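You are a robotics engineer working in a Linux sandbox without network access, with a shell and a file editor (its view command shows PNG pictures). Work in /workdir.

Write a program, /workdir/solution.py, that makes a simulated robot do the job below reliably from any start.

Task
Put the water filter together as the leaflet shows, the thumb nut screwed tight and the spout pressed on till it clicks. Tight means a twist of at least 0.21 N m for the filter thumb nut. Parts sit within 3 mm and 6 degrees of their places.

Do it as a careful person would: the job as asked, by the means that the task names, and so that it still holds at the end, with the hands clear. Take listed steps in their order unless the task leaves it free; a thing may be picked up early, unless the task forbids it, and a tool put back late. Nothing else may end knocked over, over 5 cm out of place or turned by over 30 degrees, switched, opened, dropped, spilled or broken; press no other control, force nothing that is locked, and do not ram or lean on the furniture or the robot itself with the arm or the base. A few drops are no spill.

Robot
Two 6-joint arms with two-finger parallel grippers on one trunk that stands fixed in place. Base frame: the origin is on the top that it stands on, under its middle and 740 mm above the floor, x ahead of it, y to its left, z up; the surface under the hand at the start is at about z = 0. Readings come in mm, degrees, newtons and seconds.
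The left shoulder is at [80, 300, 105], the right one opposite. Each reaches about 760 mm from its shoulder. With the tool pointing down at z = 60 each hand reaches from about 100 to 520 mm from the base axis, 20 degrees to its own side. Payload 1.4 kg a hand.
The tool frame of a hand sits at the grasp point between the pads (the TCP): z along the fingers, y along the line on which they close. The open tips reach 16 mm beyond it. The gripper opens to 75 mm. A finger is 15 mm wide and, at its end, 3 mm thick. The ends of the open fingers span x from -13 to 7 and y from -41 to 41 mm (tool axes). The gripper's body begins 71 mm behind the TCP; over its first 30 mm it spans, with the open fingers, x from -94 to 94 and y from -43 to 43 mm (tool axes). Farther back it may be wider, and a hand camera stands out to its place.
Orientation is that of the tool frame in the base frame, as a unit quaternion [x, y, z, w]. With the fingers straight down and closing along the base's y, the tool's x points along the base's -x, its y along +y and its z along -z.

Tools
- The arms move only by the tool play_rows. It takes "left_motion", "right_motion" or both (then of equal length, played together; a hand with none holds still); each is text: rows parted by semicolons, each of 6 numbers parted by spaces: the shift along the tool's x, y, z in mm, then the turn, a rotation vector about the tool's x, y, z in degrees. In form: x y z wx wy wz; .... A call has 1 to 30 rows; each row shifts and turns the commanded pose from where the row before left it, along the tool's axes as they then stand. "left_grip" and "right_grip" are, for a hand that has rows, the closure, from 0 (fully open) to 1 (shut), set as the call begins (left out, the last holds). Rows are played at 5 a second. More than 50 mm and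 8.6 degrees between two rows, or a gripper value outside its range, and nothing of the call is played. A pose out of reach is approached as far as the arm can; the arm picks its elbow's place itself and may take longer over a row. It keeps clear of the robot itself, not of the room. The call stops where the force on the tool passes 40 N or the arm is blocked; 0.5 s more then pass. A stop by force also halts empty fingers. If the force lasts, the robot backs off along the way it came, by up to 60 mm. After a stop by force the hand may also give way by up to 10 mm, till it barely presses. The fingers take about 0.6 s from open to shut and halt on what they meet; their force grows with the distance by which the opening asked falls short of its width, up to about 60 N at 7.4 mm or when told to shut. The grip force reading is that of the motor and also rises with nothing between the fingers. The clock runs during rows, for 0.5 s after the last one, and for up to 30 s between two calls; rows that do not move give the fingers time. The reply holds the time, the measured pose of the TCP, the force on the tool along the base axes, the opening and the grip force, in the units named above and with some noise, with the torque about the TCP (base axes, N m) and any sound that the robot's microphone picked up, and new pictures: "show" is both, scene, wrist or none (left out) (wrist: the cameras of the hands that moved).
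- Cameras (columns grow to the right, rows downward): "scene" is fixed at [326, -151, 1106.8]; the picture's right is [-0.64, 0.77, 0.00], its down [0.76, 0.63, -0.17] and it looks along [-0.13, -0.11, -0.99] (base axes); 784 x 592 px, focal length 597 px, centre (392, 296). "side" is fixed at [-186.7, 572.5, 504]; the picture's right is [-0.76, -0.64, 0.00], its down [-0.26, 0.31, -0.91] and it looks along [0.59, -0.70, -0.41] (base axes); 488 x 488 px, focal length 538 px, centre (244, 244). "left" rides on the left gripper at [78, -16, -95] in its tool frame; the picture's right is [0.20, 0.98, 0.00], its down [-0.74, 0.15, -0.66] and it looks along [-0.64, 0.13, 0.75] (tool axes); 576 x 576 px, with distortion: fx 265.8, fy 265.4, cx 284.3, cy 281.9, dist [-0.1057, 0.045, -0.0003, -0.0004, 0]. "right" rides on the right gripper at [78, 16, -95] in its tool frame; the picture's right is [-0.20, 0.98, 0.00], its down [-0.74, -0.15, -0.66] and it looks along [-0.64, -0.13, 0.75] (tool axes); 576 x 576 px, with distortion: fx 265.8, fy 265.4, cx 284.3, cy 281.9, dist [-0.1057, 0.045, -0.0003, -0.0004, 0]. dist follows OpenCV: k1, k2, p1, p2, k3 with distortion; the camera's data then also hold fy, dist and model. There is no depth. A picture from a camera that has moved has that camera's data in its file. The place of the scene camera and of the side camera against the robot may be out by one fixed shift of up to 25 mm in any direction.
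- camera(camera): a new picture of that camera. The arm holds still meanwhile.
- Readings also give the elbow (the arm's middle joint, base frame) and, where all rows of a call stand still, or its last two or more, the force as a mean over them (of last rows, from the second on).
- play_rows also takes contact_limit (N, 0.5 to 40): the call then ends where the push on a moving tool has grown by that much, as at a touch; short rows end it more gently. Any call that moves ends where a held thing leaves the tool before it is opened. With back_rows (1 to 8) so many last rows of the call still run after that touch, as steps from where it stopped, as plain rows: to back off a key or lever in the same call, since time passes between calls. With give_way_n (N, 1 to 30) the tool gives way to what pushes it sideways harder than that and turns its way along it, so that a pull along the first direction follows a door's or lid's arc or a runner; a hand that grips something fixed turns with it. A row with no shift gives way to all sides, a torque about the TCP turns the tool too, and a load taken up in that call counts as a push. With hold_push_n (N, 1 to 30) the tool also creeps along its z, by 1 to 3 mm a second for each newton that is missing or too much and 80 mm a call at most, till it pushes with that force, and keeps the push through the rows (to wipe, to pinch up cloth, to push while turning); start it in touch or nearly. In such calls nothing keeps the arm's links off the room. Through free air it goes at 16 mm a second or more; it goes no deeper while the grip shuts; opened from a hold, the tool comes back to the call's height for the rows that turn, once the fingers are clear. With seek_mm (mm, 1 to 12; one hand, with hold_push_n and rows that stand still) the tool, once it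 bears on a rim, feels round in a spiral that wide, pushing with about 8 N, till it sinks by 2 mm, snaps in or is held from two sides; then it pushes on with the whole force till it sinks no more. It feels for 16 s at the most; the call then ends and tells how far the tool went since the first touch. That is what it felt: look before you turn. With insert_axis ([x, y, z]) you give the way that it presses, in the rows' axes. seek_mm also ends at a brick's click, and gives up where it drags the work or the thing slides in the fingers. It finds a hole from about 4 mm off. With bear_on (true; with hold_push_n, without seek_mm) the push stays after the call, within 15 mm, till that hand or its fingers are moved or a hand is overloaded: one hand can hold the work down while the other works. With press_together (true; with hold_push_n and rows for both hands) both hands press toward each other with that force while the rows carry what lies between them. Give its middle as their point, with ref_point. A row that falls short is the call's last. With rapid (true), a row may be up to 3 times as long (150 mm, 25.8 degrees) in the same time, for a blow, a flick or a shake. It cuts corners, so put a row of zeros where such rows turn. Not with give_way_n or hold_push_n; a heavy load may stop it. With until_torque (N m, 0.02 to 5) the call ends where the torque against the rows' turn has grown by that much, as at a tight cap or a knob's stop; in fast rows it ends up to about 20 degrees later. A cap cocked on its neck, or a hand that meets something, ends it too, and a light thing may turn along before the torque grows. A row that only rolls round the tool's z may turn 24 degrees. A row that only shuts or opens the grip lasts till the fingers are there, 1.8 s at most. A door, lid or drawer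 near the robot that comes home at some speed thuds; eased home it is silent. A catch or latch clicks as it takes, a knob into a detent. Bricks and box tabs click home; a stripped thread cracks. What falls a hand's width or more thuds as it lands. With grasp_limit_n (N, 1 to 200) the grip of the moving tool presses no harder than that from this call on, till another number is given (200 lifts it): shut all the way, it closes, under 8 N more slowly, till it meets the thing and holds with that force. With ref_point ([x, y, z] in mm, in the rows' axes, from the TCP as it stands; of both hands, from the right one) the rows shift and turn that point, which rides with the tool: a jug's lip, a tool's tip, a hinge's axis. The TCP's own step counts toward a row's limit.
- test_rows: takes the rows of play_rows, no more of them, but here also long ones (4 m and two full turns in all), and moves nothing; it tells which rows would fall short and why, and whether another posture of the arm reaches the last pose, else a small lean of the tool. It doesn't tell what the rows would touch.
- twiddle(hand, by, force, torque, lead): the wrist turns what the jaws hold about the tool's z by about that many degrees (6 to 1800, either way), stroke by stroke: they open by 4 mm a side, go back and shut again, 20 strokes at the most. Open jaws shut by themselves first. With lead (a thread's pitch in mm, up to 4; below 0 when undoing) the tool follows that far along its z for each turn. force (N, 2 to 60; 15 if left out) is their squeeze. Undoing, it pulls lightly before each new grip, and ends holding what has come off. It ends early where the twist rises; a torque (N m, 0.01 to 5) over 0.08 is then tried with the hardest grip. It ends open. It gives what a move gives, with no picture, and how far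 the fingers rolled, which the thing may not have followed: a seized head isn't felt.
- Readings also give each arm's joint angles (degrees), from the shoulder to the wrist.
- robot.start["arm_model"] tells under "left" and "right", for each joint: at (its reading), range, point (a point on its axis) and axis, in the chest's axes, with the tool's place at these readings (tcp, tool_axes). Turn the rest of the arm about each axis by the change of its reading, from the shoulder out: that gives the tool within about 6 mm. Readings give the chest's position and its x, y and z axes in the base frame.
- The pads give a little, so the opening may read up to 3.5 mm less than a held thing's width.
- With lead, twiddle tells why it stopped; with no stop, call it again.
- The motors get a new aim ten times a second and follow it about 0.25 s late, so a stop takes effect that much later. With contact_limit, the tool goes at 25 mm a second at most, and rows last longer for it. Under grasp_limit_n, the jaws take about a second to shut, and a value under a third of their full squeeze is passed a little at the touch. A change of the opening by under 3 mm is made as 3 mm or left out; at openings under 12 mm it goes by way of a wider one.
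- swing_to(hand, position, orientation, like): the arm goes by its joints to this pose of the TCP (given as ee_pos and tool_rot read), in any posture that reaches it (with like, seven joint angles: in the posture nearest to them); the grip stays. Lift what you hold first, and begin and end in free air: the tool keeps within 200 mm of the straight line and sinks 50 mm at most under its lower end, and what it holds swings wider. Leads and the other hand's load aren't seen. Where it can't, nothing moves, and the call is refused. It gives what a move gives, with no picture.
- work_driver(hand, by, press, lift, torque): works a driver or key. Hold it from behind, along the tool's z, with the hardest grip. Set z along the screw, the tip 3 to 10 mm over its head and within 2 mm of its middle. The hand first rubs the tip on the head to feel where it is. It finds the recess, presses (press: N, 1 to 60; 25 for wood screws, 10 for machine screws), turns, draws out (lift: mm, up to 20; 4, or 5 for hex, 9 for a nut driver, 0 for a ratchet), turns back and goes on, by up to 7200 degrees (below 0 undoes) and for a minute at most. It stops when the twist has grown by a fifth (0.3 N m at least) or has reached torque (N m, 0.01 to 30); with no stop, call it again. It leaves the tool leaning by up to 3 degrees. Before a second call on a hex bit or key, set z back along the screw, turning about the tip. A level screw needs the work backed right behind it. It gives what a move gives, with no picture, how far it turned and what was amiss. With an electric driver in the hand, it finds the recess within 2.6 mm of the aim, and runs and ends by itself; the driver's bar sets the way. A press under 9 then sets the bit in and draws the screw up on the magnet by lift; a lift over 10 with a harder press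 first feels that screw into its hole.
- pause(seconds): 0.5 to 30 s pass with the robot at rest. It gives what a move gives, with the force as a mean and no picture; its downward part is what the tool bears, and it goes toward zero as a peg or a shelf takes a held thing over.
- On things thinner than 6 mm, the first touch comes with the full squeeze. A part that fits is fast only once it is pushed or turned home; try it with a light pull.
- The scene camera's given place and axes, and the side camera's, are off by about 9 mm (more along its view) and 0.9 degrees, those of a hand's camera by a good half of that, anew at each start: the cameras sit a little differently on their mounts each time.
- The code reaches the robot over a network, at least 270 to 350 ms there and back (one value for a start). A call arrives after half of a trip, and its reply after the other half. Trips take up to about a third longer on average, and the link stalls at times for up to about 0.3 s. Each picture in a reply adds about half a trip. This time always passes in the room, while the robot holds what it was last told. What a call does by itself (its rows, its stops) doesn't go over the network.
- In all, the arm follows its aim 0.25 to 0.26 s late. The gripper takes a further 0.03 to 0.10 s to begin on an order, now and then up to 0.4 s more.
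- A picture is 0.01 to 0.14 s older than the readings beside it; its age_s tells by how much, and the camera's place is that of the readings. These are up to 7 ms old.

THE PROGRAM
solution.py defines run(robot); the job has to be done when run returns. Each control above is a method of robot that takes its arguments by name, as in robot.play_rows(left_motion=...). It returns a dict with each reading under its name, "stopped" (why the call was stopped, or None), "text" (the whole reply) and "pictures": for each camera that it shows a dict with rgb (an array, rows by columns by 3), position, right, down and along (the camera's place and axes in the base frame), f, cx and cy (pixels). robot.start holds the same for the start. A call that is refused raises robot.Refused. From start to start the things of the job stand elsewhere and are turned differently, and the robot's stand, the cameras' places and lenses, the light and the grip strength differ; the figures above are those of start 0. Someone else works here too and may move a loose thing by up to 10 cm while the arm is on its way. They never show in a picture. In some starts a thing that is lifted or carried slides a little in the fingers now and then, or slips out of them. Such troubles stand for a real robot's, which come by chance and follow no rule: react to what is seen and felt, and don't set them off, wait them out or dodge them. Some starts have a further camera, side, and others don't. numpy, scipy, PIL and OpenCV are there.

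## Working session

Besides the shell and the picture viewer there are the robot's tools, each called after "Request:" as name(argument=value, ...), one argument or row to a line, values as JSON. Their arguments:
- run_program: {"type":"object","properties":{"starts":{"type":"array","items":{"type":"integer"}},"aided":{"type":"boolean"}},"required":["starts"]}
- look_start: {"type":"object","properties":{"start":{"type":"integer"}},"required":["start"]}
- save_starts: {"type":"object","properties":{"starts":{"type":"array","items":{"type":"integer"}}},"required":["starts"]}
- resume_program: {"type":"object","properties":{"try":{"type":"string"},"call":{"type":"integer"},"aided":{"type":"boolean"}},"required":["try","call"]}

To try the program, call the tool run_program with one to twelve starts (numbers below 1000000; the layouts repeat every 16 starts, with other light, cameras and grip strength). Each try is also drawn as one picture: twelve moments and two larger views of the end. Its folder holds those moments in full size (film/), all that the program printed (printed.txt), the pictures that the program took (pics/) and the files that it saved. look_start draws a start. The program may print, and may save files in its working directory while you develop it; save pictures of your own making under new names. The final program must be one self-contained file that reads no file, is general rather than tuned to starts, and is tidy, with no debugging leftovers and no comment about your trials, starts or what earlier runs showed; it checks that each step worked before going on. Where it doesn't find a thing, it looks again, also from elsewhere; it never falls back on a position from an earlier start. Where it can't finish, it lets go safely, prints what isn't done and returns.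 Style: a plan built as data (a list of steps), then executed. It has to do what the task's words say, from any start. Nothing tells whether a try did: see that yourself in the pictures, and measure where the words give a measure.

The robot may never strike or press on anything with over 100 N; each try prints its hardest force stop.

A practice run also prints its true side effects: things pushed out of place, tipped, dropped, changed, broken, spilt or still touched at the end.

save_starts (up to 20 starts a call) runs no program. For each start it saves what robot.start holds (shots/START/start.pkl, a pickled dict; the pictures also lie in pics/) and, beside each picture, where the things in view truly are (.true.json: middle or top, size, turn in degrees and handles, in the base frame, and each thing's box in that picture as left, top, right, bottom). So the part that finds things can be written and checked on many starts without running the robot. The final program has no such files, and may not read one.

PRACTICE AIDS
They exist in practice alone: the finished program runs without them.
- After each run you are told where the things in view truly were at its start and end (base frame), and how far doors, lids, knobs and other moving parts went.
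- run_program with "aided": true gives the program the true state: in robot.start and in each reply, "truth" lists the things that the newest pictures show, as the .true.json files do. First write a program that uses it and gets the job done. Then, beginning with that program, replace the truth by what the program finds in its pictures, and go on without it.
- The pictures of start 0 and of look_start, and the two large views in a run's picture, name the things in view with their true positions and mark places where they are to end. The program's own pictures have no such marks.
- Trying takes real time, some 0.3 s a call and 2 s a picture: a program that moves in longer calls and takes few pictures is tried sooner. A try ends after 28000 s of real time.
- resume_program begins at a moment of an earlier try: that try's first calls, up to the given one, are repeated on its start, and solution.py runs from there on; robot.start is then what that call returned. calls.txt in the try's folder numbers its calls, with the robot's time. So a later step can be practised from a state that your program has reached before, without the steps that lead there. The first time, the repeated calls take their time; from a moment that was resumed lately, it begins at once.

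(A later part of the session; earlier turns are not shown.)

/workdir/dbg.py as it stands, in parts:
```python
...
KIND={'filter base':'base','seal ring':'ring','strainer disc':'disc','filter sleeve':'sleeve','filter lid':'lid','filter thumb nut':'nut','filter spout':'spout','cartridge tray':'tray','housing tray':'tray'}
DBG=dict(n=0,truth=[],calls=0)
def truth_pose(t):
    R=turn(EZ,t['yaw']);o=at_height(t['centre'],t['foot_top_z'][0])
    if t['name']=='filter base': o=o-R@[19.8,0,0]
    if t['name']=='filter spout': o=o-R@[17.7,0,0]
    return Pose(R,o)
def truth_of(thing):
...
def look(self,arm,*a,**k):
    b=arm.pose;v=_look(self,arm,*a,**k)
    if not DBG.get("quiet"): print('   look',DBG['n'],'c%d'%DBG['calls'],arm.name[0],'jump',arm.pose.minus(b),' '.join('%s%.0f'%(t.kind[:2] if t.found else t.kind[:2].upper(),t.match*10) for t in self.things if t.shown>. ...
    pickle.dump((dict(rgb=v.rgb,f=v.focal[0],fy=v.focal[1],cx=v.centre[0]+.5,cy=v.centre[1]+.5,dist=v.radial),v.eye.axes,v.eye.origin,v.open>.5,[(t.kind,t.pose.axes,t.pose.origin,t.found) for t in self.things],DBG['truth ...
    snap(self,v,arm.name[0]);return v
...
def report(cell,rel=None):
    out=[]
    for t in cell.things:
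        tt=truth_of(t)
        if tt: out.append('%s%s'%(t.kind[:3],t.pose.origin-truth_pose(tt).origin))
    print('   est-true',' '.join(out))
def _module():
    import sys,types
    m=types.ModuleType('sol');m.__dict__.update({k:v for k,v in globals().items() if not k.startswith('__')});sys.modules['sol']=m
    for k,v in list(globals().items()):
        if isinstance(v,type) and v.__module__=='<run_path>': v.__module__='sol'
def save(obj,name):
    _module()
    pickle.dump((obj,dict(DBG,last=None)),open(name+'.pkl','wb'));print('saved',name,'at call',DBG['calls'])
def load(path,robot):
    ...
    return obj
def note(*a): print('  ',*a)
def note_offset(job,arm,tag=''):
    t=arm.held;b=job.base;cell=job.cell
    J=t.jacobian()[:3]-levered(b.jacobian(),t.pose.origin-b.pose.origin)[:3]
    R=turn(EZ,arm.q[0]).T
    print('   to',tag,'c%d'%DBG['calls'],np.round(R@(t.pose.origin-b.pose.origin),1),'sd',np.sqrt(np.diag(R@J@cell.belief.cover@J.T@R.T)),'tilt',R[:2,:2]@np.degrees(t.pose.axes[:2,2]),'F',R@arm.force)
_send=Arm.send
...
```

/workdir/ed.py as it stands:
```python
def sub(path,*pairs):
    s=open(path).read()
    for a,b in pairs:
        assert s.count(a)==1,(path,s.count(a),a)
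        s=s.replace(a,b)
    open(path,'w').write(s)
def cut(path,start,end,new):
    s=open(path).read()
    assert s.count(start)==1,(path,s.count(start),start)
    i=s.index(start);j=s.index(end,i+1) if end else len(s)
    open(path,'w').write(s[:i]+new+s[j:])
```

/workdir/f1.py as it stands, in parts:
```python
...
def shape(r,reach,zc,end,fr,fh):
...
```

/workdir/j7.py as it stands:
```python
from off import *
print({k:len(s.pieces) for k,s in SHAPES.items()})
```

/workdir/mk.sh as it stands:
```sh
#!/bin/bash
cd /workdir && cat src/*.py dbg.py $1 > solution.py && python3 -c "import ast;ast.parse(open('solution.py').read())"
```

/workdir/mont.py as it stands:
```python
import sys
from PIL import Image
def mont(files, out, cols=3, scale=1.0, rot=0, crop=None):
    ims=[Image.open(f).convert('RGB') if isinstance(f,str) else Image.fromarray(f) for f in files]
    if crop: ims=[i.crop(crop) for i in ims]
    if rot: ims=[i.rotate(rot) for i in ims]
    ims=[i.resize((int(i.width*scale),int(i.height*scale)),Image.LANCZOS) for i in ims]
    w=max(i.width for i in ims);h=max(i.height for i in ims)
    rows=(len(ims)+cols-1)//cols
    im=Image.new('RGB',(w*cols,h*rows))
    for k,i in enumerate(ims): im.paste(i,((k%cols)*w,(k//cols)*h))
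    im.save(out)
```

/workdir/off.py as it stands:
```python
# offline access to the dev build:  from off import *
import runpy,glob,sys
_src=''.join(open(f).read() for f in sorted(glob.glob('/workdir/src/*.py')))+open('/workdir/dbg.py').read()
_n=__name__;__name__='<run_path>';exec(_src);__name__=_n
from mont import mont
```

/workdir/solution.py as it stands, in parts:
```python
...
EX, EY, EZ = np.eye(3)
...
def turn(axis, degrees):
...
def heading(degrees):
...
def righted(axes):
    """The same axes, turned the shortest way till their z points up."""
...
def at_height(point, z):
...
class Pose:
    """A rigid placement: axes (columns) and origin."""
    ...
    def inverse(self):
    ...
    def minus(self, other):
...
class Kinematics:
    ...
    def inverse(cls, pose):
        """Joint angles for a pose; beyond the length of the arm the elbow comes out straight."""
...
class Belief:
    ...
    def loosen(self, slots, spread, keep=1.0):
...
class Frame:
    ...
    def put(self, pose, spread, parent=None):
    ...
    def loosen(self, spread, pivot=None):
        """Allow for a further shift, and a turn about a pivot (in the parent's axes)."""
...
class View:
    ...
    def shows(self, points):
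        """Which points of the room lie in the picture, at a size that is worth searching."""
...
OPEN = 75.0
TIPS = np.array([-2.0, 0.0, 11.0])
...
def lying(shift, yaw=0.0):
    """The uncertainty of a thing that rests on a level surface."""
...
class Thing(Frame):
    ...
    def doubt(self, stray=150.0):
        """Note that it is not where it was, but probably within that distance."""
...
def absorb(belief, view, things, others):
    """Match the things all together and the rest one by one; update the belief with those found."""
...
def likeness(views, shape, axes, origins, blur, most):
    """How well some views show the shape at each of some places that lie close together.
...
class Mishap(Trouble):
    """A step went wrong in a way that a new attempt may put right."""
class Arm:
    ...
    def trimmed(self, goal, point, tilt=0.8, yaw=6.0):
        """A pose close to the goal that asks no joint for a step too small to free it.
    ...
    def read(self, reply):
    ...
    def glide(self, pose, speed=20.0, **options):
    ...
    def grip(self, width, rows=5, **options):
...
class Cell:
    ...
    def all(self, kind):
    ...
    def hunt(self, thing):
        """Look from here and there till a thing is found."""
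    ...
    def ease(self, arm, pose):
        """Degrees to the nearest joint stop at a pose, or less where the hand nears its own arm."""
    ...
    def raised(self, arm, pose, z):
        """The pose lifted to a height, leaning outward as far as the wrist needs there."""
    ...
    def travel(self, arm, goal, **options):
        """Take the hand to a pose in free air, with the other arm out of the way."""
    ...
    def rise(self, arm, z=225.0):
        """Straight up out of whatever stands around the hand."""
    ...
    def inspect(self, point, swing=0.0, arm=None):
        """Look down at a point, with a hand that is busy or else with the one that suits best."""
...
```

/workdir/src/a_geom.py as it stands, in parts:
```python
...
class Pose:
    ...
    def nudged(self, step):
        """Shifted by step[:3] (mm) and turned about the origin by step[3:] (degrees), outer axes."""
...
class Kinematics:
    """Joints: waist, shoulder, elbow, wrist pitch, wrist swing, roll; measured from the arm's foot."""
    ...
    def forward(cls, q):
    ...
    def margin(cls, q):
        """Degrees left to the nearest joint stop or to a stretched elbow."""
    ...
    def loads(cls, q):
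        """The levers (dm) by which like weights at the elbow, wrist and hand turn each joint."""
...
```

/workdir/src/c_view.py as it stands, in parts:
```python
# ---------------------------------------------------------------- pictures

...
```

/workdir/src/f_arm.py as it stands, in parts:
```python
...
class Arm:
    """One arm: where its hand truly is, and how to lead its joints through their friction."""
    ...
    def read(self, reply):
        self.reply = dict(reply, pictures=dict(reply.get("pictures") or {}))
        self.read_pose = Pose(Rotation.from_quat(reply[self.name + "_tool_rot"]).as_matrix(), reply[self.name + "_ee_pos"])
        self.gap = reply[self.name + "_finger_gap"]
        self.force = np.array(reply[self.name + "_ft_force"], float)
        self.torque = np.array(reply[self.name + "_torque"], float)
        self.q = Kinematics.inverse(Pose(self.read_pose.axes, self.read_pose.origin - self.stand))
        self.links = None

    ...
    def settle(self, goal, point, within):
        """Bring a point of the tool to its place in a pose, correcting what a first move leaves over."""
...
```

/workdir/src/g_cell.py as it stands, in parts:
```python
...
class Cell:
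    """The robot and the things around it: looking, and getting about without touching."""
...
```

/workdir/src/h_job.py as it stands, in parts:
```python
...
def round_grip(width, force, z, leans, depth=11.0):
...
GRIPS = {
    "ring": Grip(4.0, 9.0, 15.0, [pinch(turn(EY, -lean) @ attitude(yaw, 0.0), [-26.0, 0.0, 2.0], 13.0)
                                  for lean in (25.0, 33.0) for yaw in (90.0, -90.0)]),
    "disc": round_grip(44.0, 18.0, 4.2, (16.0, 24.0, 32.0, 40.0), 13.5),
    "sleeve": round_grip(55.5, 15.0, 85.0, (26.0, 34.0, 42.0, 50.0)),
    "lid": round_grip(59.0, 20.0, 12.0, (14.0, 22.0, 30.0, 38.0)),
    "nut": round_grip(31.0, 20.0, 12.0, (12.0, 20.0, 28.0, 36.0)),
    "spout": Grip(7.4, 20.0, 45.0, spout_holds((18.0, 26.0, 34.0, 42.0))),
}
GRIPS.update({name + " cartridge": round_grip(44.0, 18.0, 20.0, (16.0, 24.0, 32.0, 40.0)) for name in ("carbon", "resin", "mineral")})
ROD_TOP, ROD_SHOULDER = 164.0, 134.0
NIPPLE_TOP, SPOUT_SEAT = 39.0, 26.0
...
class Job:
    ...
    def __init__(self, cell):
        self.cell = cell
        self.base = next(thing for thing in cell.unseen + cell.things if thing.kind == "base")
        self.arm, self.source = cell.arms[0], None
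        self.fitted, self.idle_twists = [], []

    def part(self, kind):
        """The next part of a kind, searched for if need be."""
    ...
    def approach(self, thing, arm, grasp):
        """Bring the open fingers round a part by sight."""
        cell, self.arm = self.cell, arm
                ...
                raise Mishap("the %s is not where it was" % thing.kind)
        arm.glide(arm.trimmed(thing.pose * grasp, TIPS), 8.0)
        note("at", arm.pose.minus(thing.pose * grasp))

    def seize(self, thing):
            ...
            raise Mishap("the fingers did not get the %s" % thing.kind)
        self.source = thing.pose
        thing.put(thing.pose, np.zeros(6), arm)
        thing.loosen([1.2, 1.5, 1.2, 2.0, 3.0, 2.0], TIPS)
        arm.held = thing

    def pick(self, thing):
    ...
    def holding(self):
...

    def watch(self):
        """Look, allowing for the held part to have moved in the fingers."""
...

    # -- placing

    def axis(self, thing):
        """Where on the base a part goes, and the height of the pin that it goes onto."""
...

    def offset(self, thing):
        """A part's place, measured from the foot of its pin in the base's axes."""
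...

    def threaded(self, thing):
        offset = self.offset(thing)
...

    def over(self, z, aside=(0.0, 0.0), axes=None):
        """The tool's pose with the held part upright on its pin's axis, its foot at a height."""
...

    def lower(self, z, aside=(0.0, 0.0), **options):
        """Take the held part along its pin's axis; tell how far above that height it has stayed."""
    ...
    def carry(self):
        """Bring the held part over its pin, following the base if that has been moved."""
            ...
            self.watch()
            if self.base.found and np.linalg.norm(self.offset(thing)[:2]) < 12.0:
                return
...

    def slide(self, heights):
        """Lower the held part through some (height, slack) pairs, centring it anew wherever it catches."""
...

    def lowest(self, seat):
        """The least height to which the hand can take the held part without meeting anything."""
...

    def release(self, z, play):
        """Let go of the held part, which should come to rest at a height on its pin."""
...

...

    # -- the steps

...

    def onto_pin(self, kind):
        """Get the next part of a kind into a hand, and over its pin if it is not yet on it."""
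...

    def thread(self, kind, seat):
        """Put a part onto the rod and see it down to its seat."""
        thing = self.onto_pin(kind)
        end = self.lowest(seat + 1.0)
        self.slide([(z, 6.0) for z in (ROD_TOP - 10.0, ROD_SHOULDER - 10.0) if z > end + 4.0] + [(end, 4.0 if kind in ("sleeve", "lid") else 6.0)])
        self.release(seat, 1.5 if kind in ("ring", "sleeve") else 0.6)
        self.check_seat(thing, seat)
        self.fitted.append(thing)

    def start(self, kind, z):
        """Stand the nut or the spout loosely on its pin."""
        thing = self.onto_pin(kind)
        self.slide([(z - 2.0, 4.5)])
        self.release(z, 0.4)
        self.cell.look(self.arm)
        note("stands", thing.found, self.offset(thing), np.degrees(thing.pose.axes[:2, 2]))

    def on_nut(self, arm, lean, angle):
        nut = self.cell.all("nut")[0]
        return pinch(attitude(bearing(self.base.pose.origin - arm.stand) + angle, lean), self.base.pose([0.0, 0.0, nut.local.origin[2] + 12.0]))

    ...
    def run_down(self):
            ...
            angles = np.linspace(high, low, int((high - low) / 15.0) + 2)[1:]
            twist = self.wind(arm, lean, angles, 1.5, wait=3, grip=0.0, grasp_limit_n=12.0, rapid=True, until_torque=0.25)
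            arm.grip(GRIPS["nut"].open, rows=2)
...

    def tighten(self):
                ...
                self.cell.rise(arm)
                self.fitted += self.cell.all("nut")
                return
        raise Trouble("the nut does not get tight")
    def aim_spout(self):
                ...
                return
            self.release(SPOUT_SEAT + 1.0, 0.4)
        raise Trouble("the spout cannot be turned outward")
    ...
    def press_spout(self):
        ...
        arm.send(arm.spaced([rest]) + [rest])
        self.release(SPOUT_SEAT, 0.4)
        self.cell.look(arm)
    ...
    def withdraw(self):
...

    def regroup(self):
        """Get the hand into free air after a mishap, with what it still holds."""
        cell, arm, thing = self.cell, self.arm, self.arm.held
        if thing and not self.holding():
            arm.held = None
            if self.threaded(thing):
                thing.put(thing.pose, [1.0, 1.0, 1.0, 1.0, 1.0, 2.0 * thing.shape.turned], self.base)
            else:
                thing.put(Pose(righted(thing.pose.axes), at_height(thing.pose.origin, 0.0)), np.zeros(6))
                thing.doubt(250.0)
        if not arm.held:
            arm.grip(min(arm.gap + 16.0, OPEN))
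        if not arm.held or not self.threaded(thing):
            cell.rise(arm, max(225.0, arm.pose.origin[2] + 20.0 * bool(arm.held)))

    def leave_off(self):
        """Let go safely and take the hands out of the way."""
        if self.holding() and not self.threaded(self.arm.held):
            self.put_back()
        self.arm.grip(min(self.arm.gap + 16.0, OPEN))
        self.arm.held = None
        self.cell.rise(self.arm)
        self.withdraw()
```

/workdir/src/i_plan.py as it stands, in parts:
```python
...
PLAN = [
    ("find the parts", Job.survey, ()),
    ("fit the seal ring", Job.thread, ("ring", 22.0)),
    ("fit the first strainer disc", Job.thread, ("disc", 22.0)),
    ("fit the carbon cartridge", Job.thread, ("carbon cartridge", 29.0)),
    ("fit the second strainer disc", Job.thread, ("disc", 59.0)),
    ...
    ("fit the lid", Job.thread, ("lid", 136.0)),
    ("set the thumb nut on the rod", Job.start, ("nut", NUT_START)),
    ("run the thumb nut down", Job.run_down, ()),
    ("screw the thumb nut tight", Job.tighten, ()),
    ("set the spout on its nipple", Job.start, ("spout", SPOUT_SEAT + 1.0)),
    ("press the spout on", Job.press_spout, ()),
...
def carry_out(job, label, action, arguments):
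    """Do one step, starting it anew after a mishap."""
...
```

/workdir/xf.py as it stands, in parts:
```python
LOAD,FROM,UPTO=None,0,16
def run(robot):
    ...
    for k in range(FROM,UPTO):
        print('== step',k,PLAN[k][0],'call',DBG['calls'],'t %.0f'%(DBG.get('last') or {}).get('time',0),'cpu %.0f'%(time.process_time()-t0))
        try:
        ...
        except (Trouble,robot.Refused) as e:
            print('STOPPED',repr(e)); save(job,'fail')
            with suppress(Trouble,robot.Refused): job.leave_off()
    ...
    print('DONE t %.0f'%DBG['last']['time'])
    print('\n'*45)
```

```bash
cd /workdir && python3 - <<'EOF'
from ed import *
J='src/h_job.py'
sub(J,('round_grip(44.0, 18.0, 4.2,','round_grip(44.0, 36.0, 4.2,'),('round_grip(59.0, 20.0, 12.0,','round_grip(59.0, 40.0, 11.0,'),
 ('round_grip(31.0, 20.0, 12.0,','round_grip(31.0, 40.0, 12.0,'),('round_grip(44.0, 18.0, 20.0,','round_grip(44.0, 30.0, 20.0,'),
 ('self.arm, self.source = cell.arms[0], None','self.arm, self.source, self.taken = cell.arms[0], None, None'),
 ('        arm.glide(arm.trimmed(thing.pose * grasp, TIPS), 8.0)\n','        arm.settle(thing.pose * grasp, TIPS, 1.7)\n'),
 ('''        self.source = thing.pose
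''','''        self.source, self.taken = thing.pose, arm.pose
'''),('thing.loosen([1.2, 1.5, 1.2, 2.0, 3.0, 2.0], TIPS)','thing.loosen([1.0, 1.5, 0.8, 2.0, 3.0, 2.0], TIPS)'))
cut(J,'    def watch(self):','    # -- placing','''    def askew(self):
        """Whether the held part has swung far round between the pads."""
        return (self.taken.axes @ self.arm.held.local.axes)[2, 2] < np.cos(np.radians(15.0))

    def watch(self):
        """Look, allowing for the held part to have moved in the fingers; tell whether it shows."""
        arm, thing = self.arm, self.arm.held
        thing.loosen([0.5, 0.2, 0.5, 0.4, 1.5, 0.4], TIPS)
        view = self.cell.look(arm)
        if not self.holding():
            raise Mishap("the %s has slipped out" % thing.kind)
        if not thing.found:
            self.seek_in_hand(view)
        if self.askew():
            raise Mishap("the %s has turned in the fingers" % thing.kind)
        return thing.found

    def seek_in_hand(self, view):
        """Search for the held part where it may have slid or swung to between the pads."""
        arm, thing, belief = self.arm, self.arm.held, self.cell.belief
        slides = np.mgrid[-12:13:1.5, :1, -12:13:1.5].reshape(3, -1).T
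        offers = []
        for angle in np.arange(-75.0, 76.0, 5.0):
            swung = Pose(turn(EY, angle), TIPS) * Pose(None, -TIPS) * thing.local
            axes, origins = arm.pose.axes @ swung.axes, arm.pose(swung.origin + slides)
            scores = likeness([view], thing.shape, axes, origins, 0.4, 72) - 0.004 * np.linalg.norm(slides, axis=1) - 0.001 * abs(angle)
            offers.append((scores.max(), Pose(axes, origins[np.argmax(scores)])))
        before, cover = thing.local, belief.cover.copy()
        score, pose = max(offers, key=lambda offer: offer[0])
        thing.put(pose, [2.0, 0.8, 2.0, 1.5, 4.0, 1.5], arm)
        absorb(belief, view, [thing], self.cell.things)
        note("slid?", "%.2f" % score, thing.found, thing.match, thing.local.minus(before))
        if not thing.found:
            thing.local, belief.cover = before, cover

''')
cut(J,'    def threaded(self','    def over(','''    def astride(self, thing):
        return np.linalg.norm(self.offset(thing)[:2])

    def threaded(self, thing):
        return (self.offset(thing)[2] < self.axis(thing)[1] - 2.0 and thing.pose.axes[2, 2] > np.cos(np.radians(14.0))
                and self.astride(thing) < (20.0 if thing.kind in WIDE else 6.0))

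''')
sub(J,('np.linalg.norm(self.offset(thing)[:2]) < 12.0','self.astride(thing) < 12.0'),('ROD_TOP, ROD_SHOULDER =','WIDE = ("ring", "sleeve")\nROD_TOP, ROD_SHOULDER ='))
cut(J,'    def slide(self','    def lowest','''    def enter(self, z, slack):
        """Centre the held part over its pin, lower it to a height, and see that it has gone on."""
        arm, thing, top = self.arm, self.arm.held, self.axis(self.arm.held)[1]
        self.lower(top + 8.0)
        seen = self.watch()
        if self.base.doubted or self.astride(thing) > 8.0:
            raise Mishap("the %s is no longer over its place" % thing.kind)
        if self.astride(thing) > 0.7 or self.offset(thing)[2] > top + 9.0:
            arm.settle(self.over(top + 5.0), thing.local.origin, [0.9, 0.9, 4.0])
            note_offset(self, arm, "settled")
        self.slide(z, slack)
        if seen > self.watch() or not self.threaded(thing):
            self.put_back()
            raise Mishap("the %s has missed its pin" % thing.kind)

    def slide(self, z, slack):
        """Lower the held part to within `slack` of a height, centring it anew wherever it catches."""
        thing = self.arm.held
        for aside in [(0.0, 0.0)] * 2 + [1.6 * heading(a) for a in range(0, 360, 90)]:
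            if z > self.offset(thing)[2] or self.lower(z, aside, free=slack + 1.0) < slack:
                return
            self.lower(self.offset(thing)[2] + 6.0)
            self.watch()
        raise Mishap("the %s catches on its way down" % thing.kind)

''')
cut(J,'    def release(self','    # -- the steps','''    def let_go(self):
        arm, thing = self.arm, self.arm.held
        arm.grip(GRIPS[thing.kind].open)
        arm.held = None
        return thing

    def expect(self, thing, z):
        """Take a part to rest on its pin at a height."""
        play = 1.5 if thing.kind in WIDE else 0.5
        pose = Pose(righted(thing.pose.axes), self.base.pose([self.axis(thing)[0], 0.0, z]))
        thing.put(pose, [play, play, 1.0, 0.7, 0.7, 2.0 * thing.shape.turned], self.base)

    def lose(self, thing):
        """Take a part to have fallen somewhere near."""
        thing.put(Pose(righted(thing.pose.axes), at_height(thing.pose.origin, 0.0)), np.zeros(6))
        thing.doubt(250.0)
        self.fitted = [other for other in self.fitted if other is not thing]

    def put_back(self):
        """Set the held part down where it was taken from."""
        cell, arm, thing = self.cell, self.arm, self.arm.held
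        self.lift_off()
        goal, middle = self.source * thing.local.inverse(), thing.shape.height / 2.0 * EZ
        if cell.ease(arm, goal) < 0.0 or self.askew() and thing.shape.height < 50.0:
            goal = Pose(self.taken.axes, self.source(middle) - self.taken.axes @ thing.local(middle))
        cell.travel(arm, cell.raised(arm, goal, goal.origin[2] + 45.0))
        arm.glide(goal, 8.0, free=0.0)
        self.let_go().put(self.source, lying(2.5, 4.0 * thing.shape.turned))
        cell.rise(arm)

    def lift_off(self):
        """Raise the held part clear of its pin, if it is near that."""
        thing = self.arm.held
        if self.astride(thing) < 40.0:
            bottom = thing.pose(thing.shape.pieces[:, :3])[:, 2].min()
            self.cell.rise(self.arm, self.arm.pose.origin[2] + self.axis(thing)[1] + 20.0 - bottom)

    def seated(self, thing, seat):
        """Look whether a part lies at its height on its pin, and not caught above it."""
        cell, arm, (x, top) = self.cell, self.arm, self.axis(thing)
        self.expect(thing, seat)
        cell.rise(arm, 210.0)
        views = [cell.look(arm)]
        for swing in (50.0, -50.0):
            if not thing.found:
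                cell.hunt(self.base)
                views += filter(None, [cell.inspect(thing.pose(thing.shape.height / 2.0 * EZ), swing, arm)])
        note("seat", thing.found, "%.2f" % thing.match, self.offset(thing))
        if not thing.found:
            play = 3.0 if thing.kind in WIDE else 0.7
            places = self.base.pose(np.mgrid[-2:3, -2:3, seat:top + 2.0].reshape(3, -1).T * [play, play, 1.0] + x * EX)
            scores = likeness(views, thing.shape, thing.pose.axes, places, 0.0, 90)
            note("scan", scores.max(), self.base.pose.inverse()(places[np.argmax(scores)]))
            if scores.max() < 0.3:
                self.lose(thing)
                raise Mishap("the %s is not on its pin" % thing.kind)
            thing.put(Pose(thing.pose.axes, places[np.argmax(scores)]), [1.0, 1.0, 1.0, 2.0, 2.0, 2.0 * thing.shape.turned], self.base)
        return abs(self.offset(thing)[2] - seat) < 3.0 and self.astride(thing) < 3.5

''')
cut(J,'    def onto_pin(self','    def on_nut(','''    def thread(self, kind, seat):
        """Put a part onto its pin and see it down to its seat."""
        thing = self.arm.held or self.part(kind)
        if thing.parent is not self.base or not self.seated(thing, seat):
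            if not self.arm.held:
                self.pick(thing)
            slack = 4.0 if kind in ("sleeve", "lid", "nut", "spout") else 6.0
            if not self.threaded(thing):
                self.carry()
                self.enter(max(self.axis(thing)[1] - 9.0, seat - 2.0), slack)
            end = seat - 1.0 if kind in ("nut", "spout") else self.lowest(seat + 1.0)
            for z in [ROD_SHOULDER - 10.0] * (end < ROD_SHOULDER - 14.0) + [end]:
                self.slide(z, slack)
            self.expect(self.let_go(), seat)
            if not self.seated(thing, seat):
                raise Mishap("the %s does not sit in its place" % kind)
        self.fitted.append(thing)

''')
s=open(J).read()
s=s.replace('self.release(SPOUT_SEAT + 1.0, 0.4)','self.expect(self.let_go(), SPOUT_SEAT + 1.0)').replace('self.release(SPOUT_SEAT, 0.4)','self.expect(self.let_go(), SPOUT_SEAT)').replace('''                self.fitted += self.cell.all("nut")
''','')
open(J,'w').write(s)
cut(J,'    def regroup(self',None,'''    def regroup(self):
        """Get the hand into free air after a mishap, with what it still holds properly."""
        arm, thing = self.arm, self.arm.held
        if thing and not self.holding():
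            arm.held = None
            if self.astride(thing) < 20.0:
                self.expect(thing, self.offset(thing)[2])
            else:
                self.lose(thing)
        if not arm.held:
            arm.grip(min(arm.gap + 16.0, OPEN))
            self.cell.rise(arm)
        elif self.askew():
            self.put_back()
        elif not self.threaded(thing):
            self.lift_off()
            self.cell.rise(arm)

    def leave_off(self):
        """Let go safely and take the hands out of the way."""
        if self.holding() and not self.threaded(self.arm.held):
            self.put_back()
        self.arm.grip(min(self.arm.gap + 16.0, OPEN))
        self.arm.held = None
        self.cell.rise(self.arm)
        self.withdraw()


''')
sub('src/i_plan.py',('Job.start, ("nut"','Job.thread, ("nut"'),('Job.start, ("spout"','Job.thread, ("spout"'))
# quieter harness
s=open('dbg.py').read()
s=s.replace("DBG=dict(n=0,truth=[],calls=0)\n","""DBG=dict(n=0,truth=[],calls=0)
import builtins
def log(*a):
    with open('log.txt','a') as f: builtins.print(*a,file=f)
def print(*a): log(*a);builtins.print(*a)
""").replace("""if not DBG.get("quiet"): print('   look'""","log('   look'").replace("def note(*a): print(","def note(*a): log(").replace("    print('   to',tag","    log('   to',tag").replace("print('   est-true'","log('   est-true'").replace("print('saved',name","log('saved',name")
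s=s.replace("'__')});sys.modules","'__')});sys.modules")
open('dbg.py','w').write(s)
sub('xf.py',("print('== step'","log('== step'"),("    print('\\n'*45)\n",""),("print('STOPPED',repr(e))","print('STOPPED',k,repr(e))"))
EOF
grep -n "off.py" -r off.py; sed -i 's/^_n=__name__;__name__=.<run_path>.;exec(_src);__name__=_n/&;del print/' off.py; ./mk.sh xf.py && python3 -m pyflakes solution.py 2>/dev/null | head; python3 j7.py
```

```text
{'tray': 164, 'ribs': 2, 'base': 329, 'ring': 66, 'disc': 82, 'carbon cartridge': 76, 'resin cartridge': 76, 'mineral cartridge': 76, 'sleeve': 110, 'lid': 88, 'nut': 44, 'spout': 80}
```

Request:
run_program(
  starts=[0,4,5,7],
  aided=true,
)

```text
start 0: the program crashed; ended at 139 s after 42 calls; force stops 0; side effects: wf seal is still touched; picture: runs/025_start0/film.png
truly, at the start (base frame, mm): filter base middle [348.0, -243.0, 82.0], turned -57.0 degrees; seal ring middle [220.0, 124.0, 15.0], turned -89.0 degrees; strainer disc middle [260.0, -472.0, 17.0], turned -90.0 degrees; carbon cartridge middle [380.0, -540.0, 21.0], turned -90.0 degrees; strainer disc middle [260.0, -540.0, 17.0], turned -90.0 degrees; resin cartridge middle [380.0, -608.0, 21.0], turned -90.0 degrees; strainer disc middle [260.0, -608.0, 17.0], turned -90.0 degrees; mineral cartridge middle [380.0, -472.0, 21.0], turned -90.0 degrees; filter sleeve middle [380.0, 127.0, 64.0], turned -89.0 degrees; filter lid middle [296.0, 70.0, 14.0], turned -89.0 degrees; filter thumb nut middle [222.0, 14.0, 16.0], turned -89.0 degrees; filter spout middle [360.0, 12.0, 66.0], turned -179.0 degrees; cartridge tray middle [330.0, -540.0, 9.0], turned -90.0 degrees; small washing tub middle [315.0, -780.0, 45.0], turned -90.0 degrees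; small yellow t-shirt middle [326.0, -788.0, 36.0], its own corners (two of the hem, then the upper outer ends) [[301.0, -836.0, 5.0], [309.0, -768.0, 5.0], [294.0, -704.0, 5.0], [367.0, -833.0, 5.0]], the middle of its top edge [344.0, -728.0, 40.0], 19% lying open; housing tray middle [296.0, 70.0, 10.0], turned -89.0 degrees
truly, at the end (base frame, mm): filter base middle [348.0, -243.0, 82.0], turned -57.0 degrees; seal ring middle [338.0, -224.0, 154.0], turned -140.0 degrees; strainer disc middle [260.0, -472.0, 17.0], turned -90.0 degrees; carbon cartridge middle [380.0, -540.0, 21.0], turned -90.0 degrees; strainer disc middle [260.0, -540.0, 17.0], turned -90.0 degrees; resin cartridge middle [380.0, -608.0, 21.0], turned -90.0 degrees; strainer disc middle [260.0, -608.0, 17.0], turned -90.0 degrees; mineral cartridge middle [380.0, -472.0, 21.0], turned -90.0 degrees; filter sleeve middle [380.0, 127.0, 64.0], turned -89.0 degrees; filter lid middle [296.0, 70.0, 14.0], turned -89.0 degrees; filter thumb nut middle [222.0, 14.0, 16.0], turned -89.0 degrees; filter spout middle [360.0, 12.0, 66.0], turned -179.0 degrees; filter leaflet middle [598.0, -326.0, 133.0], turned -90.0 degrees; housing tray middle [296.0, 70.0, 10.0], turned -89.0 degrees; cartridge tray middle [330.0, -540.0, 9.0], turned -90.0 degrees
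Traceback (most recent call last):
  File "solution.py", line 1872, in run
    carry_out(job,*PLAN[k])
    ~~~~~~~~~^^^^^^^^^^^^^^
  File "solution.py", line 1762, in carry_out
    return action(job, *arguments)
  File "solution.py", line 1561, in thread
    for z in [ROD_SHOULDER - 10.0] * (end < ROD_SHOULDER - 14.0) + [end]:
             ~~~~~~~~~~~~~~~~~~~~~~^~~~~~~~~~~~~~~~~~~~~~~~~~~~~
TypeError: can't multiply sequence by non-int of type 'numpy.bool'

start 4: the program crashed; ended at 167 s after 48 calls; force stops 0; side effects: wf seal is still touched; picture: runs/025_start4/film.png
truly, at the start (base frame, mm): filter base middle [285.0, -258.0, 82.0], turned -4.0 degrees; seal ring middle [138.0, 109.0, 15.0], turned -73.0 degrees; strainer disc middle [210.0, -472.0, 17.0], turned -90.0 degrees; carbon cartridge middle [330.0, -540.0, 21.0], turned -90.0 degrees; strainer disc middle [210.0, -540.0, 17.0], turned -90.0 degrees; resin cartridge middle [330.0, -608.0, 21.0], turned -90.0 degrees; strainer disc middle [210.0, -608.0, 17.0], turned -90.0 degrees; mineral cartridge middle [330.0, -472.0, 21.0], turned -90.0 degrees; filter sleeve middle [291.0, 156.0, 64.0], turned -73.0 degrees; filter lid middle [225.0, 79.0, 14.0], turned -73.0 degrees; filter thumb nut middle [170.0, 4.0, 16.0], turned -73.0 degrees; filter spout middle [303.0, 40.0, 66.0], turned -163.0 degrees; filter leaflet middle [535.0, -339.0, 133.0], turned -88.0 degrees; housing tray middle [225.0, 79.0, 10.0], turned -73.0 degrees; cartridge tray middle [280.0, -540.0, 9.0], turned -90.0 degrees
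truly, at the end (base frame, mm): filter base middle [285.0, -258.0, 82.0], turned -4.0 degrees; seal ring middle [265.0, -256.0, 158.0], turned -136.0 degrees; strainer disc middle [210.0, -472.0, 17.0], turned -90.0 degrees; carbon cartridge middle [330.0, -540.0, 21.0], turned -90.0 degrees; strainer disc middle [210.0, -540.0, 17.0], turned -90.0 degrees; resin cartridge middle [330.0, -608.0, 21.0], turned -90.0 degrees; strainer disc middle [210.0, -608.0, 17.0], turned -90.0 degrees; mineral cartridge middle [330.0, -472.0, 21.0], turned -90.0 degrees; filter sleeve middle [291.0, 156.0, 64.0], turned -73.0 degrees; filter lid middle [225.0, 79.0, 14.0], turned -73.0 degrees; filter thumb nut middle [170.0, 4.0, 16.0], turned -73.0 degrees; filter spout middle [300.0, 39.0, 66.0], turned -161.0 degrees; filter leaflet middle [535.0, -339.0, 133.0], turned -88.0 degrees; cartridge tray middle [280.0, -540.0, 9.0], turned -90.0 degrees; orange flannel middle [-20.0, 652.0, 234.0], its own corners [[-24.0, 789.0, 144.0], [-30.0, 525.0, 144.0], [-19.0, 525.0, 149.0], [-11.0, 782.0, 149.0]], 8% lying open; housing tray middle [225.0, 79.0, 10.0], turned -73.0 degrees
Traceback (most recent call last):
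  File "solution.py", line 1872, in run
    carry_out(job,*PLAN[k])
    ~~~~~~~~~^^^^^^^^^^^^^^
  File "solution.py", line 1762, in carry_out
    return action(job, *arguments)
  File "solution.py", line 1561, in thread
    for z in [ROD_SHOULDER - 10.0] * (end < ROD_SHOULDER - 14.0) + [end]:
             ~~~~~~~~~~~~~~~~~~~~~~^~~~~~~~~~~~~~~~~~~~~~~~~~~~~
TypeError: can't multiply sequence by non-int of type 'numpy.bool'

start 5: the program crashed; ended at 149 s after 43 calls; force stops 0; side effects: wf seal is still touched; picture: runs/025_start5/film.png
truly, at the start (base frame, mm): filter base middle [300.0, -262.0, 82.0], turned -20.0 degrees; seal ring middle [192.0, 183.0, 15.0], turned -82.0 degrees; strainer disc middle [210.0, -422.0, 17.0], turned -90.0 degrees; carbon cartridge middle [330.0, -490.0, 21.0], turned -90.0 degrees; strainer disc middle [210.0, -490.0, 17.0], turned -90.0 degrees; resin cartridge middle [330.0, -558.0, 21.0], turned -90.0 degrees; strainer disc middle [210.0, -558.0, 17.0], turned -90.0 degrees; mineral cartridge middle [330.0, -422.0, 21.0], turned -90.0 degrees; filter sleeve middle [351.0, 204.0, 64.0], turned -82.0 degrees; filter lid middle [274.0, 139.0, 14.0], turned -82.0 degrees; filter thumb nut middle [207.0, 74.0, 16.0], turned -82.0 degrees; filter spout middle [344.0, 88.0, 66.0], turned -172.0 degrees; small washing tub middle [265.0, -730.0, 45.0], turned -90.0 degrees; small yellow t-shirt middle [276.0, -738.0, 36.0], its own corners (two of the hem, then the upper outer ends) [[251.0, -786.0, 5.0], [259.0, -718.0, 5.0], [244.0, -654.0, 5.0], [317.0, -783.0, 5.0]], the middle of its top edge [294.0, -678.0, 40.0], 19% lying open; cartridge tray middle [280.0, -490.0, 9.0], turned -90.0 degrees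; housing tray middle [274.0, 139.0, 10.0], turned -82.0 degrees
truly, at the end (base frame, mm): filter base middle [300.0, -262.0, 82.0], turned -20.0 degrees; seal ring middle [282.0, -254.0, 152.0], turned -142.0 degrees; strainer disc middle [210.0, -422.0, 17.0], turned -90.0 degrees; carbon cartridge middle [330.0, -490.0, 21.0], turned -90.0 degrees; strainer disc middle [210.0, -490.0, 17.0], turned -90.0 degrees; resin cartridge middle [330.0, -558.0, 21.0], turned -90.0 degrees; strainer disc middle [210.0, -558.0, 17.0], turned -90.0 degrees; mineral cartridge middle [330.0, -422.0, 21.0], turned -90.0 degrees; filter sleeve middle [351.0, 204.0, 64.0], turned -82.0 degrees; filter lid middle [274.0, 139.0, 14.0], turned -82.0 degrees; filter thumb nut middle [207.0, 74.0, 16.0], turned -82.0 degrees; filter spout middle [344.0, 88.0, 66.0], turned -172.0 degrees; cartridge tray middle [280.0, -490.0, 9.0], turned -90.0 degrees; filter leaflet middle [535.0, -200.0, 133.0], turned -90.0 degrees; housing tray middle [274.0, 139.0, 10.0], turned -82.0 degrees
Traceback (most recent call last):
  File "solution.py", line 1872, in run
    carry_out(job,*PLAN[k])
    ~~~~~~~~~^^^^^^^^^^^^^^
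  File "solution.py", line 1762, in carry_out
    return action(job, *arguments)
  File "solution.py", line 1561, in thread
    for z in [ROD_SHOULDER - 10.0] * (end < ROD_SHOULDER - 14.0) + [end]:
             ~~~~~~~~~~~~~~~~~~~~~~^~~~~~~~~~~~~~~~~~~~~~~~~~~~~
TypeError: can't multiply sequence by non-int of type 'numpy.bool'

start 7: the program crashed; ended at 141 s after 42 calls; force stops 0; side effects: wf seal is still touched; picture: runs/025_start7/film.png
truly, at the start (base frame, mm): filter base middle [266.0, 103.0, 82.0], turned 78.0 degrees; seal ring middle [243.0, 445.0, 15.0], turned -96.0 degrees; strainer disc middle [260.0, -172.0, 17.0], turned -90.0 degrees; carbon cartridge middle [380.0, -240.0, 21.0], turned -90.0 degrees; strainer disc middle [260.0, -240.0, 17.0], turned -90.0 degrees; resin cartridge middle [380.0, -308.0, 21.0], turned -90.0 degrees; strainer disc middle [260.0, -308.0, 17.0], turned -90.0 degrees; mineral cartridge middle [380.0, -172.0, 21.0], turned -90.0 degrees; filter sleeve middle [402.0, 427.0, 64.0], turned -96.0 degrees; filter lid middle [311.0, 382.0, 14.0], turned -96.0 degrees; filter thumb nut middle [230.0, 335.0, 16.0], turned -96.0 degrees; filter spout middle [366.0, 315.0, 66.0], turned 174.0 degrees; cartridge tray middle [330.0, -240.0, 9.0], turned -90.0 degrees; housing tray middle [311.0, 382.0, 10.0], turned -96.0 degrees; small yellow t-shirt middle [326.0, -488.0, 36.0], its own corners (two of the hem, then the upper outer ends) [[301.0, -536.0, 5.0], [309.0, -468.0, 5.0], [294.0, -404.0, 5.0], [367.0, -533.0, 5.0]], the middle of its top edge [344.0, -428.0, 40.0], 19% lying open; small washing tub middle [315.0, -480.0, 45.0], turned -90.0 degrees
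truly, at the end (base frame, mm): filter base middle [266.0, 103.0, 82.0], turned 78.0 degrees; seal ring middle [262.0, 83.0, 155.0], turned 165.0 degrees; strainer disc middle [260.0, -172.0, 17.0], turned -90.0 degrees; carbon cartridge middle [380.0, -240.0, 21.0], turned -90.0 degrees; strainer disc middle [260.0, -240.0, 17.0], turned -90.0 degrees; resin cartridge middle [380.0, -308.0, 21.0], turned -90.0 degrees; strainer disc middle [260.0, -308.0, 17.0], turned -90.0 degrees; mineral cartridge middle [380.0, -172.0, 21.0], turned -90.0 degrees; filter sleeve middle [402.0, 427.0, 64.0], turned -96.0 degrees; filter lid middle [311.0, 382.0, 14.0], turned -96.0 degrees; filter thumb nut middle [230.0, 335.0, 16.0], turned -96.0 degrees; filter spout middle [366.0, 315.0, 66.0], turned 174.0 degrees; small yellow t-shirt middle [326.0, -488.0, 36.0], its own corners (two of the hem, then the upper outer ends) [[301.0, -536.0, 5.0], [309.0, -468.0, 5.0], [294.0, -404.0, 5.0], [367.0, -533.0, 5.0]], the middle of its top edge [344.0, -428.0, 40.0], 19% lying open; small washing tub middle [315.0, -480.0, 45.0], turned -90.0 degrees; housing tray middle [311.0, 382.0, 10.0], turned -96.0 degrees; filter leaflet middle [594.0, 65.0, 133.0], turned -90.0 degrees
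Traceback (most recent call last):
  File "solution.py", line 1872, in run
    carry_out(job,*PLAN[k])
    ~~~~~~~~~^^^^^^^^^^^^^^
  File "solution.py", line 1762, in carry_out
    return action(job, *arguments)
  File "solution.py", line 1561, in thread
    for z in [ROD_SHOULDER - 10.0] * (end < ROD_SHOULDER - 14.0) + [end]:
             ~~~~~~~~~~~~~~~~~~~~~~^~~~~~~~~~~~~~~~~~~~~~~~~~~~~
TypeError: can't multiply sequence by non-int of type 'numpy.bool'
```

```bash
cd /workdir && python3 - <<'EOF'
from ed import *
sub('src/h_job.py',('for z in [ROD_SHOULDER - 10.0] * (end < ROD_SHOULDER - 14.0) + [end]:','for z in (ROD_SHOULDER - 10.0, end) if end < ROD_SHOULDER - 14.0 else (end,):'))
EOF
cat > mock.py <<'EOF'
# logic-only mock: python3 mock.py RUN/pN FROM faultrate seeds...
from off import *
import traceback,os
os.chdir('/tmp');log=lambda *a:None
class Refused(Exception): pass
PIC=pickle.load(open('/workdir/shots/0/start.pkl','rb'))['pictures']
class Fake:
    Refused=Refused
    def bind(s,job,rate,seed):
        s.job,s.rate,s.rng,s.n,s.turned=job,rate,np.random.default_rng(seed),0,0.
        s.st={a.name:dict(cmd=Kinematics.forward(a.command),q=a.q.copy(),gap=a.gap,arm=a) for a in job.cell.arms}
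    def fault(s,k=1): return s.rng.random()<s.rate*k
    def camera(s,camera): return dict(pictures=PIC)
    def play_rows(s,**k):
        s.n+=1;rep=dict(stopped=None,pictures=dict(PIC),time=s.n)
        if s.n>3000: raise RuntimeError('endless')
        for n,t in s.st.items():
            a=t['arm'];F=np.zeros(3);T=np.array([0,0,.1])
            if n+'_motion' in k:
                rows=np.array([r.split() for r in k[n+'_motion'].split(';')],float);m=3 if k.get('rapid') else 1
                if len(rows)>30 or np.linalg.norm(rows[:,:3],axis=1).max()>50*m or np.linalg.norm(rows[:,3:],axis=1).max()>8.6*m or not np.isfinite(rows).all(): raise RuntimeError('refused %s'%rows)
                q0=t['q'].copy()
                for r in rows:
                    t['cmd']=t['cmd']*Pose(turn(r[3:],1),r[:3]);c=Kinematics.inverse(t['cmd']);b=Arm.BAND+Arm.BAND_PER_LOAD*abs(Kinematics.loads(c))
                    if Kinematics.margin(c)<-1 and c[2]>30 or c[2]<16: print('  beyond limit',np.round(c))
                    t['q']=np.clip(t['q'],c-b,c+b)
                t['q']+=s.rng.normal(size=6)*.1*(abs(t['q']-q0)>.1)
                if n+'_grip' in k:
                    w=OPEN*(1-k[n+'_grip']);tip=a.pose(TIPS)
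                    near=min((x for x in s.job.cell.things if x.kind in GRIPS),key=lambda x:min(np.linalg.norm(x.pose(h(TIPS))-tip) for h in GRIPS[x.kind].holds))
                    t['gap']=w if w>1 else (0 if s.fault() else GRIPS[near.kind].width-1)
                    if 'until_torque' in k:
                        s.turned+=130;near.local=Pose(near.local.axes,at_height(near.local.origin,max(159.3-s.turned/360*1.35,152)))
                if s.turned>2000 and abs(t['gap']-30)<.1: s.turned+=10;T[2]+=(s.turned-2000)*.0007
                if a.held and s.fault(.3): t['gap']=0;rep['stopped']='held thing left'
                elif s.fault(.1): rep['stopped']='force'
                if a.held and a.held.kind=='spout' and len(rows)==4 and s.rng.random()<.3: rep['heard']='snap'
            p=Kinematics.forward(t['q'])
            rep.update({n+'_tool_rot':Rotation.from_matrix(p.axes).as_quat(),n+'_ee_pos':p.origin+a.stand,n+'_finger_gap':t['gap'],n+'_ft_force':F,n+'_torque':T})
        if rep['stopped']:
            for t in s.st.values(): t['cmd']=Kinematics.forward(t['q'])
        return rep
def absorb(belief,view,things,others):
    for t in things:
        t.shown=float(view.shows(t.pose.origin[None])[0]);t.found=bool(t.shown) and not R.fault(.5);t.match=.9*t.found
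        if t.kind!='fingers' and isinstance(t.parent,Arm) and R.fault(.3): t.local=t.local.nudged(R.rng.normal(size=6)*[3,0,3,0,15,0])
def gather(self,view):
    for t in self.things:
        if t.doubted and R.rng.random()<.5:
            t.doubted=False
            if t.kind!='tray': t.put(Pose(t.pose.axes,t.pose.origin+np.r_[R.rng.normal(size=2)*15,0]),lying(1))
Cell.gather=gather;Cell.look=_look;Arm.send=_send
def note(*a):
    if os.environ.get('V'): print('  ',*a)
def note_offset(*a): pass
for seed in map(int,sys.argv[4:]):
    R=Fake();job=load(sys.argv[1],R);R.bind(job,float(sys.argv[3]),seed);t0=time.time()
    try:
        try:
            for k in range(int(sys.argv[2]),len(PLAN)): carry_out(job,*PLAN[k])
            print(seed,'DONE',R.n,'%.0fs'%(time.time()-t0))
        except Trouble as e:
            print(seed,'STOPPED',k,e)
            with suppress(Trouble): job.leave_off()
    except Exception: print(seed,traceback.format_exc()[-900:])
EOF
OMP_NUM_THREADS=1 python3 mock.py 025_start0/p0 1 0 0 2>&1 | tail -20;  OMP_NUM_THREADS=1 python3 mock.py 025_start7/p0 1 0 0 2>&1 | tail; grep -v "look" runs/025_start4/log.txt | cut -c1-200
```

```text
Traceback (most recent call last):
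  File "/workdir/mock.py", line 52, in <module>
    Cell.gather=gather;Cell.look=_look;Arm.send=_send
                                 ^^^^^
NameError: name '_look' is not defined. Did you mean: 'look'?
Traceback (most recent call last):
  File "/workdir/mock.py", line 52, in <module>
    Cell.gather=gather;Cell.look=_look;Arm.send=_send
                                 ^^^^^
NameError: name '_look' is not defined. Did you mean: 'look'?
== step 0 find the parts call 0 t 0 cpu 0
   spotted tray 0.88 [246.4  75.    0. ] 107
   spotted base 0.58 [ 280. -256.   -0.] -4
   spotted lid 0.97 [240.9  76.1   6. ] 0
   spotted ring 0.95 [153.8 107.4  13. ] -0
   spotted nut 0.75 [186.1   2.4   6. ] -0
   spotted sleeve 0.54 [298.  156.2   6. ] -0
   spotted spout 0.50 [323.5  40.3   6. ] -164
   spotted tray 0.94 [ 283.1 -537.5    0. ] 90
   spotted disc 0.93 [ 213.9 -605.2   13. ] 0
   spotted disc 0.92 [ 214.1 -470.3   13. ] 0
   spotted mineral cartridge 0.92 [ 332.5 -470.4    6. ] -0
   spotted resin cartridge 0.92 [ 332.5 -605.3    6. ] 0
   spotted disc 0.91 [ 214.  -537.8   13. ] 0
   spotted carbon cartridge 0.84 [ 332.7 -538.     6. ] 0
   est-true tra[ 4.4 -1.2 -0. ] bas[ 3.8 -0.4  0. ] lid[ 4.6 -1.6 -0.1] rin[ 3.4 -0.9  0.2] nut[ 3.9 -1.3 -0.1] sle[ 3.6 -1.4  0.2] spo[ 3.6 -1.8 -0.1] tra[ 3.8  2.2 -0.3] dis[4.5 1.1 0. ] dis[4.5 0.3
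saved p0 at call 34
== step 1 fit the seal ring call 34 t 134 cpu 16
   choose ring right [-17.2 -17.2   6.    2.4   7.3   7.5   6.4   6.2]
   at [ 1.   0.7  1.1 -0.9 -0.  -0.2]
   gap 4.7
   in hand [ 0.2 -0.6 -0.3 -1.2  0.9  1. ] [ 1.1 -0.4]
   to 172.0 c45 [  0.3  -1.  171.6] sd [0.7 0.4 0.8] tilt [0.2 0.7] F [1.4 1.2 1.7]
   to 155.0 c47 [  0.   -0.4 155.9] sd [0.7 0.3 0.7] tilt [0.2 0.5] F [0.8 0.2 3. ]
```

```bash
cd /workdir && sed -i 's/^from off import \*$/exec(open("\/workdir\/off.py").read().replace("from mont import mont",""))/' mock.py && OMP_NUM_THREADS=1 python3 mock.py 025_start0/p0 1 0 0 2>&1 | tail -20;  OMP_NUM_THREADS=1 python3 mock.py 025_start7/p0 1 0 0 2>&1 | tail
```

```text
0 DONE 336 6s
0 DONE 342 5s
```

```bash
cd /workdir && (OMP_NUM_THREADS=1 python3 mock.py 025_start0/p0 1 0.1 1 2 3 4 5 6 7 8 2>&1 | grep -v "^fit\|^set\|^run\|^screw\|^press\|^take" | tail -40) & cd /workdir; OMP_NUM_THREADS=1 python3 mock.py 025_start7/p0 1 0.1 11 12 13 14 15 16 17 18 2>&1 | grep -v "^fit\|^set\|^run\|^screw\|^press\|^take" | tail -40; wait
```

```text
1 DONE 429 9s
2 STOPPED 4 it went wrong 6 times
3 DONE 423 9s
4 DONE 416 9s
5 STOPPED 1 it went wrong 6 times
6 STOPPED 10 it went wrong 6 times
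7 DONE 393 8s
8 STOPPED 6 no hand can get at the disc
11 DONE 400 7s
12 DONE 487 10s
13 DONE 476 10s
14 DONE 380 7s
15 DONE 409 8s
16 DONE 421 9s
17 DONE 383 7s
18 DONE 357 7s
```

```bash
cd /workdir && ./mk.sh xf.py
```

```text
(no output)
```

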